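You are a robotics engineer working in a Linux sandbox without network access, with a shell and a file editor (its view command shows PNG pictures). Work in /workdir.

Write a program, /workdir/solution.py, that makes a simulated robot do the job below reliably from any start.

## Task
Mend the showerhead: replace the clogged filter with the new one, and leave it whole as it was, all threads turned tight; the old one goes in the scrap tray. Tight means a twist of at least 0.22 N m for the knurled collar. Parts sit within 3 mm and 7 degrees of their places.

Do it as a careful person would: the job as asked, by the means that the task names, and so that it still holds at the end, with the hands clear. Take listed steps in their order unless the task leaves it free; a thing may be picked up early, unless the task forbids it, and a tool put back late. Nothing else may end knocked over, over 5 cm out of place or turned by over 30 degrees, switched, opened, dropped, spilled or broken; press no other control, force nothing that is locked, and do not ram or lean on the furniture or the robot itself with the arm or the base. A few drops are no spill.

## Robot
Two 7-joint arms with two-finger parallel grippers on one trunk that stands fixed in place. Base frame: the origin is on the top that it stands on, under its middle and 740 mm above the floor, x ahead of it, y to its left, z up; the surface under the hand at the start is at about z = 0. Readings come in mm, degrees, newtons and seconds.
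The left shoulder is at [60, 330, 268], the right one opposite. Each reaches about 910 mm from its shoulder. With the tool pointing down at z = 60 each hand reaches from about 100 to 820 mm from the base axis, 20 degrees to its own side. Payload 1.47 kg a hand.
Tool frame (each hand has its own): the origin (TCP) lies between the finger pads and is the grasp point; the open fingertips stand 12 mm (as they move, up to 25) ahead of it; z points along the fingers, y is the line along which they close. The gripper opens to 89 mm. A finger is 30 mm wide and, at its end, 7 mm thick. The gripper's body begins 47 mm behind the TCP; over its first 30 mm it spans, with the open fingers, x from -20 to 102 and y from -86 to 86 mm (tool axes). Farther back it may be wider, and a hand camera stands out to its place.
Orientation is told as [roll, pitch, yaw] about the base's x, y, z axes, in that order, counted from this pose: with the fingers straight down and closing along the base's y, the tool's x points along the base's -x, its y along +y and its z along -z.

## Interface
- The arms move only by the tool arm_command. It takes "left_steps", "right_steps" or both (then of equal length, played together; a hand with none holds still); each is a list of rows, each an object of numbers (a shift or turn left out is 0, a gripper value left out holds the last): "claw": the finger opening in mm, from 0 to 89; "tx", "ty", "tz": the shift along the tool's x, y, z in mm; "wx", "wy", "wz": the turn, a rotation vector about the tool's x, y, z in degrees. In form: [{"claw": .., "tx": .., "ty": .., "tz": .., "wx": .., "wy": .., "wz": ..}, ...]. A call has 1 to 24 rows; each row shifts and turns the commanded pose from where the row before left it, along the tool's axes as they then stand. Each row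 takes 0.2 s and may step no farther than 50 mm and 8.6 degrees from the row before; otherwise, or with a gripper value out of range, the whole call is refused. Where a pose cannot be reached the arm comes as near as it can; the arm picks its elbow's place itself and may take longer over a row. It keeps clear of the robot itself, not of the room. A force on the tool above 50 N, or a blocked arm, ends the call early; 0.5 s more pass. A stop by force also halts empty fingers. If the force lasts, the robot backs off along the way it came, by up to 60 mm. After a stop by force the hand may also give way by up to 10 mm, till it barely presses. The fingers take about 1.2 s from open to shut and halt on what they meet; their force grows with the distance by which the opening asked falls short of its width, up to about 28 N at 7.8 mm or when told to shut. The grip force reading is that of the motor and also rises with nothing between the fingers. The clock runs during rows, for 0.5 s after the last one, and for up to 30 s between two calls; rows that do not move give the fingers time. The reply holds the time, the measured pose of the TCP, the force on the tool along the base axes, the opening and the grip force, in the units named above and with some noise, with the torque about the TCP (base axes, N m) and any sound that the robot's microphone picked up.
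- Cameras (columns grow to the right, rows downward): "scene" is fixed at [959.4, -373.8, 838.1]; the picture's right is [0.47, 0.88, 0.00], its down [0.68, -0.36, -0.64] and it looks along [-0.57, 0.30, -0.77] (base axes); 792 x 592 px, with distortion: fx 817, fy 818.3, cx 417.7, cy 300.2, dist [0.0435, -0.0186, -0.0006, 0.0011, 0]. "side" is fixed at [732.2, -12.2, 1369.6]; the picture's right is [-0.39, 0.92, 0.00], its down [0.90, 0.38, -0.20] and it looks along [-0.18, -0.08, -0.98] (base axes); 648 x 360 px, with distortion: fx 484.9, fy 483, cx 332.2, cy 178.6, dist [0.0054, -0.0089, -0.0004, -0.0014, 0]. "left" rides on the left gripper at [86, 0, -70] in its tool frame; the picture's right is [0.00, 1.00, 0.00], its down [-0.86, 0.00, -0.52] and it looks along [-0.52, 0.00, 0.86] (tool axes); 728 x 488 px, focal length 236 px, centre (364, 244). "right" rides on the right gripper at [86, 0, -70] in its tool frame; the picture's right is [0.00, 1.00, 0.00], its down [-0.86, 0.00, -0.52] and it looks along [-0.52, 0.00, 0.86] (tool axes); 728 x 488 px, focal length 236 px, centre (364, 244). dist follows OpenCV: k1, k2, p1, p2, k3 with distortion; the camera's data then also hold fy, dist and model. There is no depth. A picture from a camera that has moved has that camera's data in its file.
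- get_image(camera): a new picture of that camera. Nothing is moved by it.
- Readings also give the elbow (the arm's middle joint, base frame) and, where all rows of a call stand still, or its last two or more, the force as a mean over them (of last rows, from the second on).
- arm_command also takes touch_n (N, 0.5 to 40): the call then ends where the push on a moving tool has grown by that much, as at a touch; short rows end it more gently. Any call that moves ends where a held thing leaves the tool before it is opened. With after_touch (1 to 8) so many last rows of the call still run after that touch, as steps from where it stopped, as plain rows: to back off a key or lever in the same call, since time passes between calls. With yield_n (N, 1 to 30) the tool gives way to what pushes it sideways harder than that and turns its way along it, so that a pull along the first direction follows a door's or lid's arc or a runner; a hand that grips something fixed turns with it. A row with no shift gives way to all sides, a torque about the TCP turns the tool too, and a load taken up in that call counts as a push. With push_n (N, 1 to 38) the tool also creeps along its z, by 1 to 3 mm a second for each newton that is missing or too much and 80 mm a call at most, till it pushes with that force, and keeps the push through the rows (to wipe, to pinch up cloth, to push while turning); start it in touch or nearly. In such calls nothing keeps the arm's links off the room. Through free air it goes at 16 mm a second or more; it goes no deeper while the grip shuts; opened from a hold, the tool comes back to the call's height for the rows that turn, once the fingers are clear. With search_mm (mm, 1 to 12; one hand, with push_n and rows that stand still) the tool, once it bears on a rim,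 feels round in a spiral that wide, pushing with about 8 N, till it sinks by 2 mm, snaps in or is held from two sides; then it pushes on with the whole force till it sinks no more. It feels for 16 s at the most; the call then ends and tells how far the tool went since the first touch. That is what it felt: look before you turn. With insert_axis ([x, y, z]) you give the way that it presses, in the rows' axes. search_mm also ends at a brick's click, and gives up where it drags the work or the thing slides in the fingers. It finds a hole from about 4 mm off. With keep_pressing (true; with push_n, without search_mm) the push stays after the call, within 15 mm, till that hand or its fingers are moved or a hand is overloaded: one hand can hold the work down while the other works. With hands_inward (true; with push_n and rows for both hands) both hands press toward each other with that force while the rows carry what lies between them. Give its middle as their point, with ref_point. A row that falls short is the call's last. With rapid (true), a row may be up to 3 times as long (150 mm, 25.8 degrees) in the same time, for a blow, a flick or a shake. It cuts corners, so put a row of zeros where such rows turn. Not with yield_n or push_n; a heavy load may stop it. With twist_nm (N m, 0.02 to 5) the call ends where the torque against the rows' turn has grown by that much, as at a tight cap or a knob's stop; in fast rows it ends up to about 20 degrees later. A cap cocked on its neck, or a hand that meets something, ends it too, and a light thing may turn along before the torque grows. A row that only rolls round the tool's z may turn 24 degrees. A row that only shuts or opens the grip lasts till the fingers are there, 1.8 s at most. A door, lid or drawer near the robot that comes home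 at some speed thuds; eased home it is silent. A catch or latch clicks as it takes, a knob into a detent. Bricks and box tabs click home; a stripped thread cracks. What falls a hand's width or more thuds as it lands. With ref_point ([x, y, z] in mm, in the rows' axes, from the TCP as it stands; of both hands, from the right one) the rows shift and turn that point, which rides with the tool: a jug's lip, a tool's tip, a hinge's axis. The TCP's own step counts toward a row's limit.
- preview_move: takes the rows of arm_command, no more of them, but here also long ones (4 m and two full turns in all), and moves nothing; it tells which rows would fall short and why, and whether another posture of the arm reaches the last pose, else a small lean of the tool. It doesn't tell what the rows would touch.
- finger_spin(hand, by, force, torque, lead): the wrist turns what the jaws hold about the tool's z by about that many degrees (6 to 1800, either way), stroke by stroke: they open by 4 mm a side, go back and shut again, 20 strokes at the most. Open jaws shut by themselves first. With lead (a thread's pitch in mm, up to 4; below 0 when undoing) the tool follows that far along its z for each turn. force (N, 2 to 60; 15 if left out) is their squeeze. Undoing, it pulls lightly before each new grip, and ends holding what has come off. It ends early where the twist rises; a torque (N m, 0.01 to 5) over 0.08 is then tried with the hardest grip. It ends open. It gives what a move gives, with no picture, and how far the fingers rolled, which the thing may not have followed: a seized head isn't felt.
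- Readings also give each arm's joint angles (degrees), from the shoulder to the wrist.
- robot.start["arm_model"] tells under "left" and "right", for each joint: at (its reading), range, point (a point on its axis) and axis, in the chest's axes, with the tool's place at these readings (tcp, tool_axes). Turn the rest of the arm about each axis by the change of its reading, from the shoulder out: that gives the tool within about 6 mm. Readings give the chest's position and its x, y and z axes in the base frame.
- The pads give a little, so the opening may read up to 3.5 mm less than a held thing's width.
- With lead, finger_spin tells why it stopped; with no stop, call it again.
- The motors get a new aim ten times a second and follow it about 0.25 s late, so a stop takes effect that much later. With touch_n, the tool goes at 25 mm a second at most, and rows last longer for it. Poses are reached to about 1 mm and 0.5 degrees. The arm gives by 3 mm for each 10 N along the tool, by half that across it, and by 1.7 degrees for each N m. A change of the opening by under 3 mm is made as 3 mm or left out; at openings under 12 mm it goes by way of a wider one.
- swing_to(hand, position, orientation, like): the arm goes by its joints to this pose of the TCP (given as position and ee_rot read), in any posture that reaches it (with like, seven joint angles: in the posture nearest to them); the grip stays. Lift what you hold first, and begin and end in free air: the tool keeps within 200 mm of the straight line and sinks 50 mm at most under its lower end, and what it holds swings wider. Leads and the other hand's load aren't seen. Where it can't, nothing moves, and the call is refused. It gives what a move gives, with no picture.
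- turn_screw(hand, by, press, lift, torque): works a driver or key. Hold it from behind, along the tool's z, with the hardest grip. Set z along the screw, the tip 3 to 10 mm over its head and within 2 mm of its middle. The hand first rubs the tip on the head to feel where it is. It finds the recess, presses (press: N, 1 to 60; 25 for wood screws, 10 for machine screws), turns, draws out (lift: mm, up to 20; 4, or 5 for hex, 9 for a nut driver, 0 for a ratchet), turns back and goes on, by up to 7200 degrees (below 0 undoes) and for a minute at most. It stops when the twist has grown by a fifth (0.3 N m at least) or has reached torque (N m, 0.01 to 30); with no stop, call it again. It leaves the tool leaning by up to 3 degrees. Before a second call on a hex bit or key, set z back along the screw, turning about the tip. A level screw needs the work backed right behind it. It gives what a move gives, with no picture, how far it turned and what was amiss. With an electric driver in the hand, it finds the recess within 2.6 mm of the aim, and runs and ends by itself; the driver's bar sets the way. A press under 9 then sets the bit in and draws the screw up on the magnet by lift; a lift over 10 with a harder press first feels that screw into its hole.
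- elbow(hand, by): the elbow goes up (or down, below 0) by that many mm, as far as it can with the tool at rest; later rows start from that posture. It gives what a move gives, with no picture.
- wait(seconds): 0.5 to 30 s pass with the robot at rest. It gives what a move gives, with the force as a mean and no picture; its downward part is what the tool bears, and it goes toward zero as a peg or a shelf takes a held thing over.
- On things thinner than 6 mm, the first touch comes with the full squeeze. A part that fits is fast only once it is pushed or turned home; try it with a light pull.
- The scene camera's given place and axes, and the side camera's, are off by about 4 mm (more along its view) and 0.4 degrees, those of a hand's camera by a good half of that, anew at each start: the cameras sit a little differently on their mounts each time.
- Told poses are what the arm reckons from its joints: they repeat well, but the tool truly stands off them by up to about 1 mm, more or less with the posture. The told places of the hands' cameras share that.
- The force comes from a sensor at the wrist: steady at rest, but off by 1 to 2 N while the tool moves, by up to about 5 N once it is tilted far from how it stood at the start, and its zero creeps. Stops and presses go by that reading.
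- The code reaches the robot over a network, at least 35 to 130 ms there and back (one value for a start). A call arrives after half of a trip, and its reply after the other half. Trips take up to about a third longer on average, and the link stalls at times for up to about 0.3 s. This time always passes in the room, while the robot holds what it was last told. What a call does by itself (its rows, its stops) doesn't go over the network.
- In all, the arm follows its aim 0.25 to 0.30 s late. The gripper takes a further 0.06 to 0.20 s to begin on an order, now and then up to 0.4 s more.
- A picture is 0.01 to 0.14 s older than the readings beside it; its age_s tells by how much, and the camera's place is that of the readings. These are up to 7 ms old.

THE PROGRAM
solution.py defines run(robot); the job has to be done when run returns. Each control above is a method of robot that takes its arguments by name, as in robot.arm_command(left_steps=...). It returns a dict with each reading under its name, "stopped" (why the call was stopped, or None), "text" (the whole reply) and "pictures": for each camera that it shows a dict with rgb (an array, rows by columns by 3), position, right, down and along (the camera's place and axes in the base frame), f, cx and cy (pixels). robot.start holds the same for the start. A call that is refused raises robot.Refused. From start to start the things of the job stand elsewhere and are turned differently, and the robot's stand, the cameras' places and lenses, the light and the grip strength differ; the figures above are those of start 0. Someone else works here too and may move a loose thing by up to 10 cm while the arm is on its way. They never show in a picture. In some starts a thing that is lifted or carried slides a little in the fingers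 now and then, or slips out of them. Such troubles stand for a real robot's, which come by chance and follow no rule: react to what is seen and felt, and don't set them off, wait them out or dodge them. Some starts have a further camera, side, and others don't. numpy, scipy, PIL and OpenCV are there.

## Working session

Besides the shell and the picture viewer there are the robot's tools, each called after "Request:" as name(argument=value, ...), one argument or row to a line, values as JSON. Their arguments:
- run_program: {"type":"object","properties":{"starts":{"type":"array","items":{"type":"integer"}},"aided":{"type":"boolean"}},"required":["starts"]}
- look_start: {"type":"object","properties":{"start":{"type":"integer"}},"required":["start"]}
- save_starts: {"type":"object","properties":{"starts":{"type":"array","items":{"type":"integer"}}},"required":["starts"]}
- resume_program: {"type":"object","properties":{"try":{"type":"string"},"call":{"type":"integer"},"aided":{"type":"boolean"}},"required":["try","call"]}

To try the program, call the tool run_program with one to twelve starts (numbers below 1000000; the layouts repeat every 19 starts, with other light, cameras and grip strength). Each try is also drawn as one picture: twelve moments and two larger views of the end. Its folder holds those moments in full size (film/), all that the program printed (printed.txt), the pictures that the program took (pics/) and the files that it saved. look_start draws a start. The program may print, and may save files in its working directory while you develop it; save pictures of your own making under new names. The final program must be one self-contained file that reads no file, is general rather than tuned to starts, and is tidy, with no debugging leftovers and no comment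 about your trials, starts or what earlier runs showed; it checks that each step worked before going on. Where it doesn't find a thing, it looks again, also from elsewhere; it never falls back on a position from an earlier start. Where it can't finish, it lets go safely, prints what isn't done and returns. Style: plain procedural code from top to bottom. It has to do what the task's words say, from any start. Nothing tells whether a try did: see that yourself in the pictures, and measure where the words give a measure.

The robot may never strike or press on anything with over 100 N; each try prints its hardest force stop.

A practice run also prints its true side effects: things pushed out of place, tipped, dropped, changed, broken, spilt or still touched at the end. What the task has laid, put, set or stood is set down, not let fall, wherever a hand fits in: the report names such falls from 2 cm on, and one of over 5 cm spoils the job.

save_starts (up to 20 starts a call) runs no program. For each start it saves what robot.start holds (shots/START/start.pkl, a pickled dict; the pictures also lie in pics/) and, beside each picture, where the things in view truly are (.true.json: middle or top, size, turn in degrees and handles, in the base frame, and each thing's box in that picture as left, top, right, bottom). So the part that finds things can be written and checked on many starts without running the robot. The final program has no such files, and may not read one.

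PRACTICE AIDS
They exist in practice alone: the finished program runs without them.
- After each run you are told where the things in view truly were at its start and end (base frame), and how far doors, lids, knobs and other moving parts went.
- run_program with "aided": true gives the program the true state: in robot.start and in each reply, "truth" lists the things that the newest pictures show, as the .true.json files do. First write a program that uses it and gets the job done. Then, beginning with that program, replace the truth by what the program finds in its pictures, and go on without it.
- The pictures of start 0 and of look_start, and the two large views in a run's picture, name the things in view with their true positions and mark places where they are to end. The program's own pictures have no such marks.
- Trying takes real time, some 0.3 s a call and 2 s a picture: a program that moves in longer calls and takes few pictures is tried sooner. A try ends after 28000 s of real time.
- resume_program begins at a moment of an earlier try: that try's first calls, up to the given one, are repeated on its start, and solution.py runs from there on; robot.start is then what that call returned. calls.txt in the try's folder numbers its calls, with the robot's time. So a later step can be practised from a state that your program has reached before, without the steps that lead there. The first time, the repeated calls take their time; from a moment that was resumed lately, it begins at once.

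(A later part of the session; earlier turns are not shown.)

View /workdir/tmp/m2.png

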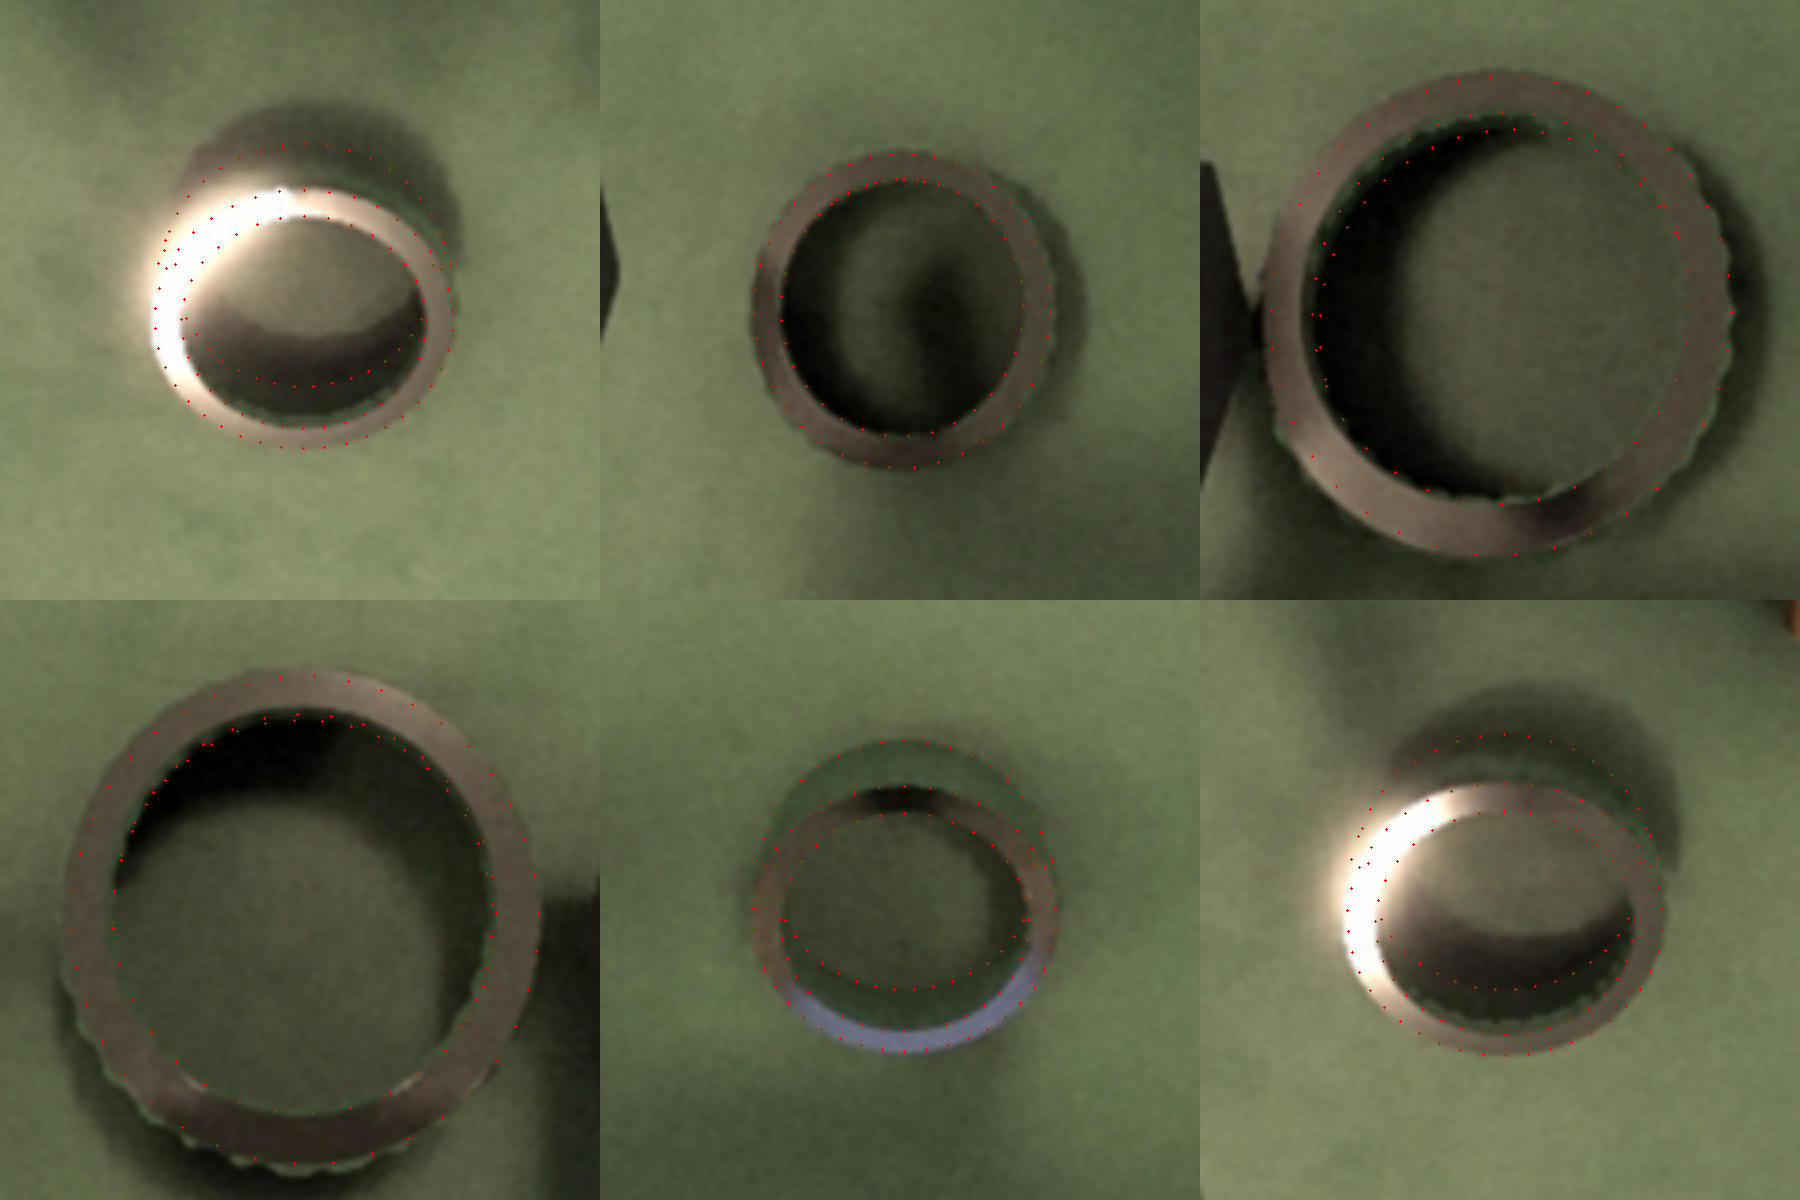

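```bash
cd /workdir; md5sum solution.py tmp/final_candidate5.py; wc -l tmp/src/*; cat tmp/t_621.py
```

```text
f0bd5049fe861cfb7e2880657626ff6a  solution.py
f0bd5049fe861cfb7e2880657626ff6a  tmp/final_candidate5.py
  137 tmp/src/10_head.py
  231 tmp/src/20_plan.py
  407 tmp/src/30_see.py
  192 tmp/src/40_move.py
  271 tmp/src/50_find.py
  361 tmp/src/60_carry.py
  222 tmp/src/70_job.py
 1821 total
exec(open("/workdir/tmp/off.py").read())
d = "/workdir/runs/068_start621"
first = setup(d); S.map_obstacles(); v = load_views(d, ["007_scene", "008_right", "009_left", "010_side"]); S.map_table(v)
job.head, job.tray, job.leaflet, job.hand = np.array([500., -75, 0]), np.array([751., -78, 20]), S.find_leaflet(first + v), "right"
P = job.parts
for n in ("new filter", "disc", "face"): P[n].where, P[n].centre = "head", S.seat_of(n)
P["old filter"].where, P["old filter"].centre = "tray", np.array([749, -81, 34.])
P["collar"].where, P["collar"].centre = "table", np.array([644, -313, 10.2]); S.map_obstacles()
bf = S.best_fit
def best_fit(*a, **k):
    r = bf(*a, **k); print("     fit", round(float(r[0]), 2), r[1].round(1), r[2].round(2)); return r
S.best_fit = best_fit
def view_of(n, width, subject):
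    p = pic(f"{d}/pics/{n}_right"); job.reading.update(reading("right", p, width)); return S.make_view("right", p, subject)
def ground(view, px, z):
    ray = np.array([(px[0] - view.cx) / view.fx, (px[1] - view.cy) / view.fy, 1]) @ view.axes
    return view.eye + ray * (z - view.eye[2]) / ray[2]
def draw(view, name, poses):
    im = view.rgb.copy(); px0 = S.project(view, poses[0][0][None])[0][0]; k = 4; x0, y0 = int(px0[0] - 75), int(px0[1] - 75)
    im = cv2.resize(np.pad(im, ((80, 80), (80, 80), (0, 0)))[y0 + 80:y0 + 230, x0 + 80:x0 + 230], None, fx=k, fy=k, interpolation=cv2.INTER_CUBIC).clip(0, 255).astype(np.uint8)
    for (c, a), col in zip(poses, ((255, 0, 0), (0, 255, 255))):
        for q in S.project(view, c + S.outline(name, c, a, view.eye, 5)[0])[0]: cv2.circle(im, (int((q[0] - x0 + .5) * k), int((q[1] - y0 + .5) * k)), 1, col, -1)
    return im
if __name__ == "__main__":
  ims = []
  for n, px, least, reach in ((328, (362, 235), 0.45, 24), (333, (360, 330), 0.3, 24), (338, (355, 318), 0.3, 8), (415, (364, 322), 0.3, 24), (425, (362, 232), 0.45, 24), (307, (360, 232), 0.3, 24)):
    c = P["collar"]; c.where = "table"; view = view_of(n, 76, "collar"); c.centre, c.axis = ground(view, px, 10.2), UP
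    print(n, "tcp", view.tcp.round(), "pitch", job.reading["right_ee_rot"].round(), "guess", c.centre.round())
    S.close_look = lambda hand, name: view
    try: S.sight("collar", "right", reach, least); print("  ->", c.centre.round(1), c.axis.round(2))
    except S.Trouble as t: print("  ->", t)
    c.where = "table"; cc = c.centre
    fits = [bf(view, "collar", [(S.spread(cc, 10, 1), w * UP)], (3, 3, 0.4, 1, 1, 6)) for w in (1, -1)]
    print("   raw up/down", [round(float(S.part_scores(view, "collar", f[1][None], f[2], 2)[0]), 2) for f in fits], [f[1].round(1) for f in fits])
    ims.append(draw(view, "collar", [fits[0][1:]]))
  Image.fromarray(np.vstack([np.hstack(ims[:3]), np.hstack(ims[3:])])).save("/workdir/tmp/m2.png")
```

```bash
cd /workdir; cat tmp/src/10_* tmp/src/20_*
```

```text
"""Replace the showerhead's clogged filter. Lengths are in mm, angles in degrees, forces in N.

A pose is [x, y, z, roll, pitch, yaw] of the TCP in the base frame; a pitch above zero raises the hand's camera.
"""
from itertools import product
from types import SimpleNamespace

import cv2
import numpy as np
from scipy.optimize import least_squares
from scipy.spatial.transform import Rotation

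UP = np.array([0.0, 0.0, 1.0])
TOOL_DOWN = np.diag([-1.0, 1.0, -1.0])
SHOULDER = {"left": np.array([60.0, 330.0, 268.0]), "right": np.array([60.0, -330.0, 268.0])}
OTHER = {"left": "right", "right": "left"}

# Maps of the table: corner, cell size and number of cells each way.
CORNER, CELL, CELLS = np.array([-900.0, -1100.0]), 4.0, 550
MARGINS = (3, 10, 22)
BLOCKED = 1000.0

# Colours as log(red / green) and log(blue / green) under a light that shows the mat in its own colour.
COLOURS = {"mat": (-0.23, -0.19), "grey": (0.0, 0.0), "wood": (0.21, -0.32), "cream": (0.05, -0.09),
           "orange": (0.47, -0.45), "blue": [(-0.44, 0.43), (-0.25, 0.32)],
           "red": [(0.55, -0.1), (1.0, -0.06), (1.6, 0.0)], "brown": [(0.14, -0.18), (0.27, -0.19), (0.42, -0.26)]}

# The parts are round, and their heights count from their middles. width: between the pads; grip: where the fingertips
# reach down to; solids: (bore, radius, from, to); rings: the edges that show, (radius, height); paint: rings of its
# colour; dots: radii of the circles of holes on its top. In the showerhead, its middle is at the height entry as it
# meets the part below it, and at the height seat when it is home; there it shows from the height bare on.
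FILTER = dict(radius=18, height=60, width=35, grip=9, entry=111, seat=74, bare=9, dots=[],
              solids=[(0, 17.5, -30, 22), (0, 5, 22, 30)],
              rings=[(16.8, 22), (17.4, 14.8), (17.8, -22.4), (18, -30), (4, 29.3)])
CAPS = [(11, 22), (17.8, 19), (17.8, -27), (2, 30), (5, 26), (13, -30), (9, -30), (4, -30)]
SHAPES = {
    "collar": SimpleNamespace(
        radius=29, height=20.5, width=57, grip=-7.5, entry=121.7, seat=79, bare=-11, colour=None, dots=[], paint=[],
        solids=[(26.2, 28.9, -10.2, 10.2), (22.5, 26.2, 8, 10.2)],
        rings=[(27.4, 10.2), (22.5, 10.2), (28.6, -9.9), (26.2, -10.2)]),
    "face": SimpleNamespace(
        radius=24.5, height=30.5, width=44, grip=-3.5, entry=121.3, seat=96.2, bare=-4, colour="grey",
        dots=[5.05, 11.07, 17.06], paint=[(8, 15.2), (14, 15.2), (22, 8), (22, -4), (22, -15.2)],
        solids=[(0, 22.1, -11, 15.2), (0, 24.7, -15.2, -11)],
        rings=[(20.6, 14.9), (24.6, -10.9), (24.7, -14.8), (19, -15.2)]),
    "disc": SimpleNamespace(
        radius=18, height=9, width=35, grip=-3.5, entry=108.5, seat=101.5, bare=-5, colour="orange",
        dots=[12.7], paint=[(9, 4.5), (16.5, 4.5), (17.8, 0), (9, -4.5), (16.5, -4.5)],
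        solids=[(0, 18, -4.5, 4.5)], rings=[(18, 4.2), (5.5, 3.5), (18, -4), (5.5, -3.5)]),
    "old filter": SimpleNamespace(colour="brown", paint=CAPS + [(17.5, 6), (17.5, -12)], **FILTER),
    "new filter": SimpleNamespace(colour="blue", paint=CAPS, **FILTER),
}
STACK = ("new filter", "disc", "face", "collar")
THREAD_START, THREAD_PITCH, STROKE_OPENING, TIGHT = 85, 2, 68, 0.4
PLATE_TOP, TRAY_FLOOR, TRAY_RIM, CLUTTER_TOP = 10, 4, 28, 265
SILL_TOP, WINDOW_DEPTH = 380, 70
LEAFLET_HALF_WIDTH, LEAFLET_HALF_DEPTH, LEAFLET_TOP, LEAFLET_SLOPE = 210, 96, 265, 1.73

job = SimpleNamespace()


class Trouble(Exception):
    """A step did not work, and may be tried again."""


class GiveUp(Exception):
    """The job cannot be finished."""


def unit(v):
    return v / np.maximum(np.linalg.norm(v, axis=-1, keepdims=True), 1e-9)


def dot(a, b):
    return (a * b).sum(-1)


def heading(degrees):
    a = np.radians(degrees)
    return np.stack([np.cos(a), np.sin(a), 0 * a], -1)


def bearing(v):
    return np.degrees(np.arctan2(v[..., 1], v[..., 0]))


def wrapped(degrees):
    return (degrees + 180) % 360 - 180


def angle_between(a, b):
    return np.degrees(np.arccos(np.clip(dot(a, b), -1, 1)))


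def turn(yaw):
    return Rotation.from_euler("z", yaw, degrees=True).as_matrix()


def tool_axes(pose):
    return Rotation.from_euler("xyz", np.asarray(pose)[..., 3:], degrees=True).as_matrix() @ TOOL_DOWN


def poses_at(points, pitch, yaw):
    return np.stack(np.broadcast_arrays(*np.atleast_2d(points).T, 0.0, pitch, yaw), -1)


def raised(pose, by):
    return pose + np.multiply.outer(by, [0, 0, 1, 0, 0, 0])


def ring(radius, z=0.0, count=16):
    return radius * heading(np.arange(count) * 360 / count) + z * UP


def spread(centre, reach, step, axes=np.eye(3)[:2]):
    """A square of points around a centre."""
    span = np.arange(-reach, reach + 0.1, step)
    return centre + np.stack(np.meshgrid(span, span), -1).reshape(-1, 2) @ axes


def frame_of(axis, toward):
    """Axes whose z is the given axis and whose x points as nearly as it can toward a direction."""
    y = unit(np.cross(axis, toward + np.array([1e-4, 2e-4, 0])))
    return np.stack([np.cross(y, axis), y, axis], -1)


def body_points(name, axis, margin=0):
    """Points on the rims of a part, from its middle."""
    rims = [ring(radius + margin, z) for _, radius, *ends in SHAPES[name].solids for z in ends]
    return np.vstack(rims) @ frame_of(axis, UP).T


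def support(name, axis):
    """How far a part reaches below its middle."""
    return -body_points(name, axis)[:, 2].min()


# ---------------------------------------------------------------- the robot's shape and the room around it

def fingertip(width):
    """How far the fingertips stand ahead of the TCP at this opening."""
    return np.sqrt(55 ** 2 - (width / 2 - 9) ** 2) - 30


def lowest_finger(pose, width):
    """The height of the fingers' lowest corner."""
    pitch = np.radians(pose[..., 4])
    return pose[..., 2] - fingertip(width) * np.cos(pitch) - 15 * abs(np.sin(pitch))


def clear_height(pose):
    """The height from which on a hand or its load passes over the parts near this pose."""
    return np.where(np.linalg.norm(pose[..., :2] - job.head[:2], axis=-1) < 105, 128.0, 75.0)


def hand_boxes(width):
    """The hand as boxes (low corner, high corner) in the tool's axes: four for the fingers, two for their links."""
    half, end = width / 2, fingertip(width)
    boxes = []
    for x, inner, outer, back, front in ((15, half, half + 8, end - 18, end), (15, half, half + 14, end - 45, end - 18),
                                         (18, half * 0.8, max(58, half + 42), -90, end - 45)):
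        boxes += [((-x, side * inner, back), (x, side * outer, front)) for side in (1, -1)]
    return boxes + [((-20, -40, -60), (20, 40, -47)), ((-36, -58, -150), (36, 58, -55)),
                    ((30, -16, -110), (104, 16, -58)), ((-60, -22, -125), (-25, 22, -75)),
                    ((-42, -42, -200), (42, 42, -150))]


def box_points(low, high, step=20):
    counts = [int(np.ceil(abs(b - a) / step)) + 1 for a, b in zip(low, high)]
    index = np.indices(counts).reshape(3, -1).T
    last = np.array(counts) - 1
    outside = ((index == 0) | (index == last)).any(1)
    return np.array(low) + index[outside] / last * (np.array(high) - low)


def ball_gaps(balls, others):
    """The distances between each of some balls (x, y, z, radius) and each of some others."""
    gaps = np.linalg.norm(balls[..., None, :3] - others[:, :3], axis=-1)
    return gaps - balls[..., None, 3] - others[:, 3]


def arm_model(hand, poses):
    """For poses reached with the elbow up: the arm's balls, and its leeway to the joints' limits and the columns.

    The first ball is the elbow, the first five cover the upper arm, the next five the forearm, the rest the hand.
    """
    axes = tool_axes(poses)
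    x, y, z = np.moveaxis(axes, -1, 0)
    centre = poses[:, :3] - 247 * z - SHOULDER[hand]
    wrist = centre
    for _ in range(5):
        out = unit(wrist * [1, 1, 0])
        across = np.cross(UP, out)
        span = np.linalg.norm(wrist, axis=1)
        fit = np.clip(span, 100, 648)
        upper = np.arctan2(dot(wrist, out), wrist[:, 2]) - np.arccos((fit ** 2 - 34716) / (595.4 * fit))
        fore = upper + np.arccos((fit ** 2 - 211967) / 209104) + np.radians(12.75)
        forearm = np.sin(fore)[:, None] * out + np.cos(fore)[:, None] * UP
        hinge = np.cross(forearm, z)
        bend = np.degrees(np.arctan2(dot(hinge, across), dot(forearm, z)))
        hinge = unit(hinge + 0.05 * across)
        offset = unit(np.cross(z, hinge))
        wrist = centre - 76 * offset
    elbow, side = 297.7 * (np.sin(upper)[:, None] * out + np.cos(upper)[:, None] * UP), np.sign(SHOULDER[hand][1])
    outer, hinge = side * across, side * hinge
    balls = [(elbow, 58), (elbow + 85 * outer, 52), (0.65 * elbow, 60), (0.3 * elbow - 75 * outer, 52),
             (-75 * outer, 58), (wrist - 270 * forearm + 40 * outer, 68), (wrist - 190 * forearm, 55),
             (wrist - 100 * forearm + 45 * hinge, 52), (wrist + 55 * hinge, 55), (wrist - 25 * hinge, 55),
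             (centre, 55), (centre + 80 * z, 52), (centre + 155 * z, 72), (centre + 220 * z, 62),
             (centre + 175 * z + 45 * y, 45), (centre + 175 * z - 45 * y, 45), (centre + 172 * z + 85 * x, 30)]
    balls = np.stack([np.c_[p + SHOULDER[hand], np.full(len(p), r)] for p, r in balls], 1)
    columns = [[*shoulder[:2], height, 62] for shoulder in SHOULDER.values() for height in (30, 80, 130, 180, 230)]
    columns = np.array(columns + [[*SHOULDER[OTHER[hand]][:2], 250, 105]])
    leeway = [(640 - span) / 2, (span - 140) / 2, (166 - angle_between(x, offset)) / 3, 2 * (bend - 4),
              165 - np.abs(bearing(out)), 120 - np.degrees(upper), (60 + np.degrees(upper)) / 3, dot(wrist, out) - 100,
              ball_gaps(balls[:, 10:], columns).min((1, 2)) / 2]
    return balls, np.min(leeway, axis=0)


def cell_of(points):
    return np.clip(np.rint((np.asarray(points)[..., :2] - CORNER) / CELL).astype(np.int32), 0, CELLS - 1)


def map_at(grid, points):
    cell = cell_of(points)
    return grid[cell[..., 0], cell[..., 1]]


def cell_centres():
    return (CORNER + CELL * np.indices((CELLS, CELLS)).transpose(1, 2, 0)).astype(np.float32)


def grown(grid, by):
    size = 2 * int(np.ceil(by / CELL)) + 1
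    return cv2.dilate(grid, cv2.getStructuringElement(cv2.MORPH_ELLIPSE, (size, size)))


def in_axes_of(place, points):
    """Coordinates of points along and across a thing that stands at place = (x, y, yaw)."""
    local = (points[..., :2] - place[:2]) @ turn(place[2])[:2, :2]
    return local[..., 0], local[..., 1]


def stand_heights():
    """Heights of the robot's own mast and columns."""
    x, y = cell_centres().transpose(2, 0, 1)
    heights = 70.0 * (np.hypot(x, y) < 47)
    heights[(x > -108) & (x < 70) & (abs(y) < 29)] = 116
    pole = (x < 22) & (x > -260) & (abs(y) < 23)
    heights[pole] = np.maximum(heights, 116 + (22 - x) / 0.26)[pole]
    for shoulder in SHOULDER.values():
        away = np.hypot(x - shoulder[0], y - shoulder[1])
        heights[(x > -45) & (x < 60) & (abs(y - shoulder[1]) < 30)] = 75
        heights[away < 65] = np.maximum(heights, 12)[away < 65]
        heights[away < 50] = 200
    return heights.astype(np.float32)


def set_room(heights):
    """Keeps the heights of what stands fixed, grown by each margin."""
    job.room = {m: grown(np.where(heights > 0, heights + m, 0).astype(np.float32), m) for m in MARGINS + (55,)}


def height_map(margin, skip):
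    """The room's heights with the showerhead, the tray and the loose parts put in, but for those in skip."""
    posts = []
    if job.head is not None and "head" not in skip:
        posts = [(job.head, 32, 82)] + [(job.head, 65, PLATE_TOP)] * (margin > MARGINS[0])
        posts += [(job.head, shape.radius + 3, shape.seat + shape.height / 2 + 3) for name, shape in SHAPES.items()
                  if job.parts[name].where == "head"]
    for name, part in job.parts.items():
        if part.where in ("table", "tray") and name not in skip:
            posts += [(centre, radius, top) for centre, radius, top in outline_posts(name, part)]
    heights = job.room[margin].copy()
    for centre, radius, top in posts:
        (i, j), n = cell_of(centre), int((radius + margin) / CELL) + 1
        patch = np.s_[max(i - n, 0):i + n + 1, max(j - n, 0):j + n + 1]
        inside = np.linalg.norm(job.cells[patch] - centre[:2], axis=-1) < radius + margin
        heights[patch] = np.maximum(heights[patch], inside * (top + margin))
    if job.tray is not None:
        (i, j), n = cell_of(job.tray), int((85 + margin) / CELL)
        patch = np.s_[max(i - n, 0):i + n + 1, max(j - n, 0):j + n + 1]
        u, v = in_axes_of(job.tray, job.cells[patch])
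        rim = abs(np.maximum(abs(u) - 63, abs(v) - 48)) < 2 + margin
        heights[patch] = np.maximum(heights[patch], rim * (TRAY_RIM + margin))
    return heights


def outline_posts(name, part):
    """Upright cylinders (middle, radius, top) that cover a part however it lies."""
    shape = SHAPES[name]
    upright = abs(part.axis[2])
    lying = np.sqrt(max(0, 1 - upright ** 2))
    top = part.centre[2] + upright * shape.height / 2 + lying * shape.radius
    reach = lying * max(shape.height / 2 - shape.radius / 2, 0) * unit(part.axis * [1, 1, 0])
    return [(part.centre + side * reach, shape.radius + 3 * lying, top) for side in (1, -1)]


def pose_costs(hand, poses, width, skip=(), load=None):
    """0 for poses with plenty of room, more for tight ones, BLOCKED for any that hit something or are out of reach."""
    poses = np.atleast_2d(poses)
    balls, leeway = arm_model(hand, poses)
    costs = np.where(leeway < 0, BLOCKED, np.clip(16 - leeway, 0, None) / 4)
    links = balls[:, [0, 1, *range(5, 11)]]
    headroom = links[..., 2] - np.maximum(map_at(job.room[55], links), 75)
    costs += np.clip(110 - headroom[:, :3].min(1), 0, None) / 4 + BLOCKED * (headroom < 0).any(1)
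    inside = map_at(job.inside, balls[:, 8:]).min(1)
    costs += 3 * (inside < 30) + BLOCKED * (inside < -120)
    if job.wall is not None:
        over_sill = balls[..., 2] - balls[..., 3] > SILL_TOP
        gap = (job.wall[3] - balls[..., :3] @ job.wall[:3] - balls[..., 3] + WINDOW_DEPTH * over_sill).min(1)
        costs += np.clip(45 - gap, 0, None) / 4 + BLOCKED * (gap < 0)
    live = np.flatnonzero(costs < BLOCKED)
    boxes = [box_points(*box) for box in hand_boxes(width)] + ([load] if load is not None else [])
    fingers = sum(len(points) for points in boxes[:4])
    points = poses[live, None, :3] + np.vstack(boxes) @ tool_axes(poses[live]).transpose(0, 2, 1)
    cell, z = cell_of(points), points[..., 2]
    costs[live] += BLOCKED * ((z[:, :fingers] < -2).any(1) | (z[:, fingers:] < 5).any(1))
    for margin, cost in zip(MARGINS, (BLOCKED, 4, 1)):
        heights = height_map(margin, skip)[cell[..., 0], cell[..., 1]]
        costs[live] += cost * ((heights > 0) & (z < heights)).any(1)
    return np.minimum(costs, BLOCKED)


def arm_gaps(hand, poses, other_poses):
    """The least distance between this arm at any of the poses and the other arm, for each of its poses."""
    mine = arm_model(hand, np.atleast_2d(poses))[0].reshape(-1, 4)
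    return np.array([ball_gaps(balls, mine).min() for balls in arm_model(OTHER[hand], np.atleast_2d(other_poses))[0]])


def between(corners, step, degrees):
    """Poses along straight lines through the corners, the first one left out."""
    poses = []
    for a, b in zip(corners, corners[1:]):
        count = int(np.ceil(max(np.linalg.norm((b - a)[:3]) / step, np.linalg.norm((b - a)[3:]) / degrees, 1)))
        poses += [a + (b - a) * (i + 1) / count for i in range(count)]
    return np.array(poses)


def plan_routes(hand, goal, width, load=None, mind_other=False):
    """Clear ways from where the hand is to the goal, as lists of corner poses, the best first."""
    start, found = job.aim[hand], []
    turns = [t for t in wrapped(goal[5] - start[5]) + np.array([-360, 0, 360]) if abs(t) < 420]
    for scatter in (0, 120, 260, 400):
        for turning, lift, shape in product(turns, (0, 30, 70, 130, 200, 300), range(4)):
            end, top = np.r_[goal[:5], start[5] + turning], max(start[2], goal[2]) + lift
            a, b = raised(start, top - start[2]), raised(end, top - end[2])
            via = (a + b) / 2
            if scatter:
                via += job.dice.uniform(-1, 1, 6) * [scatter, scatter, 0, 0, 0, (abs(turning) + scatter / 3) / 2]
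                via[3:5] *= job.dice.integers(2)
            route = [start, *([a, via, b], [a, via], [via, b], [via])[shape], end]
            poses = between(route, 15, 8)
            if (arm_model(hand, poses[len(poses) // 6:])[1] < 0).any():
                continue
            costs = pose_costs(hand, poses, width, load=load)
            leaving = np.argmax(costs < BLOCKED)
            if leaving > 6 or (costs[leaving:] >= BLOCKED).any():
                continue
            if mind_other and arm_gaps(OTHER[hand], job.aim[OTHER[hand]], poses[3:]).min(initial=99) < 10:
                continue
            found.append((len(costs) + 2 * costs[leaving:].sum() + 20 * leaving, costs[leaving:].max(), route))
        found.sort(key=lambda item: item[0])
        if found and (found[0][1] < 4 or scatter):
            break
    return [route for _, _, route in found]
```

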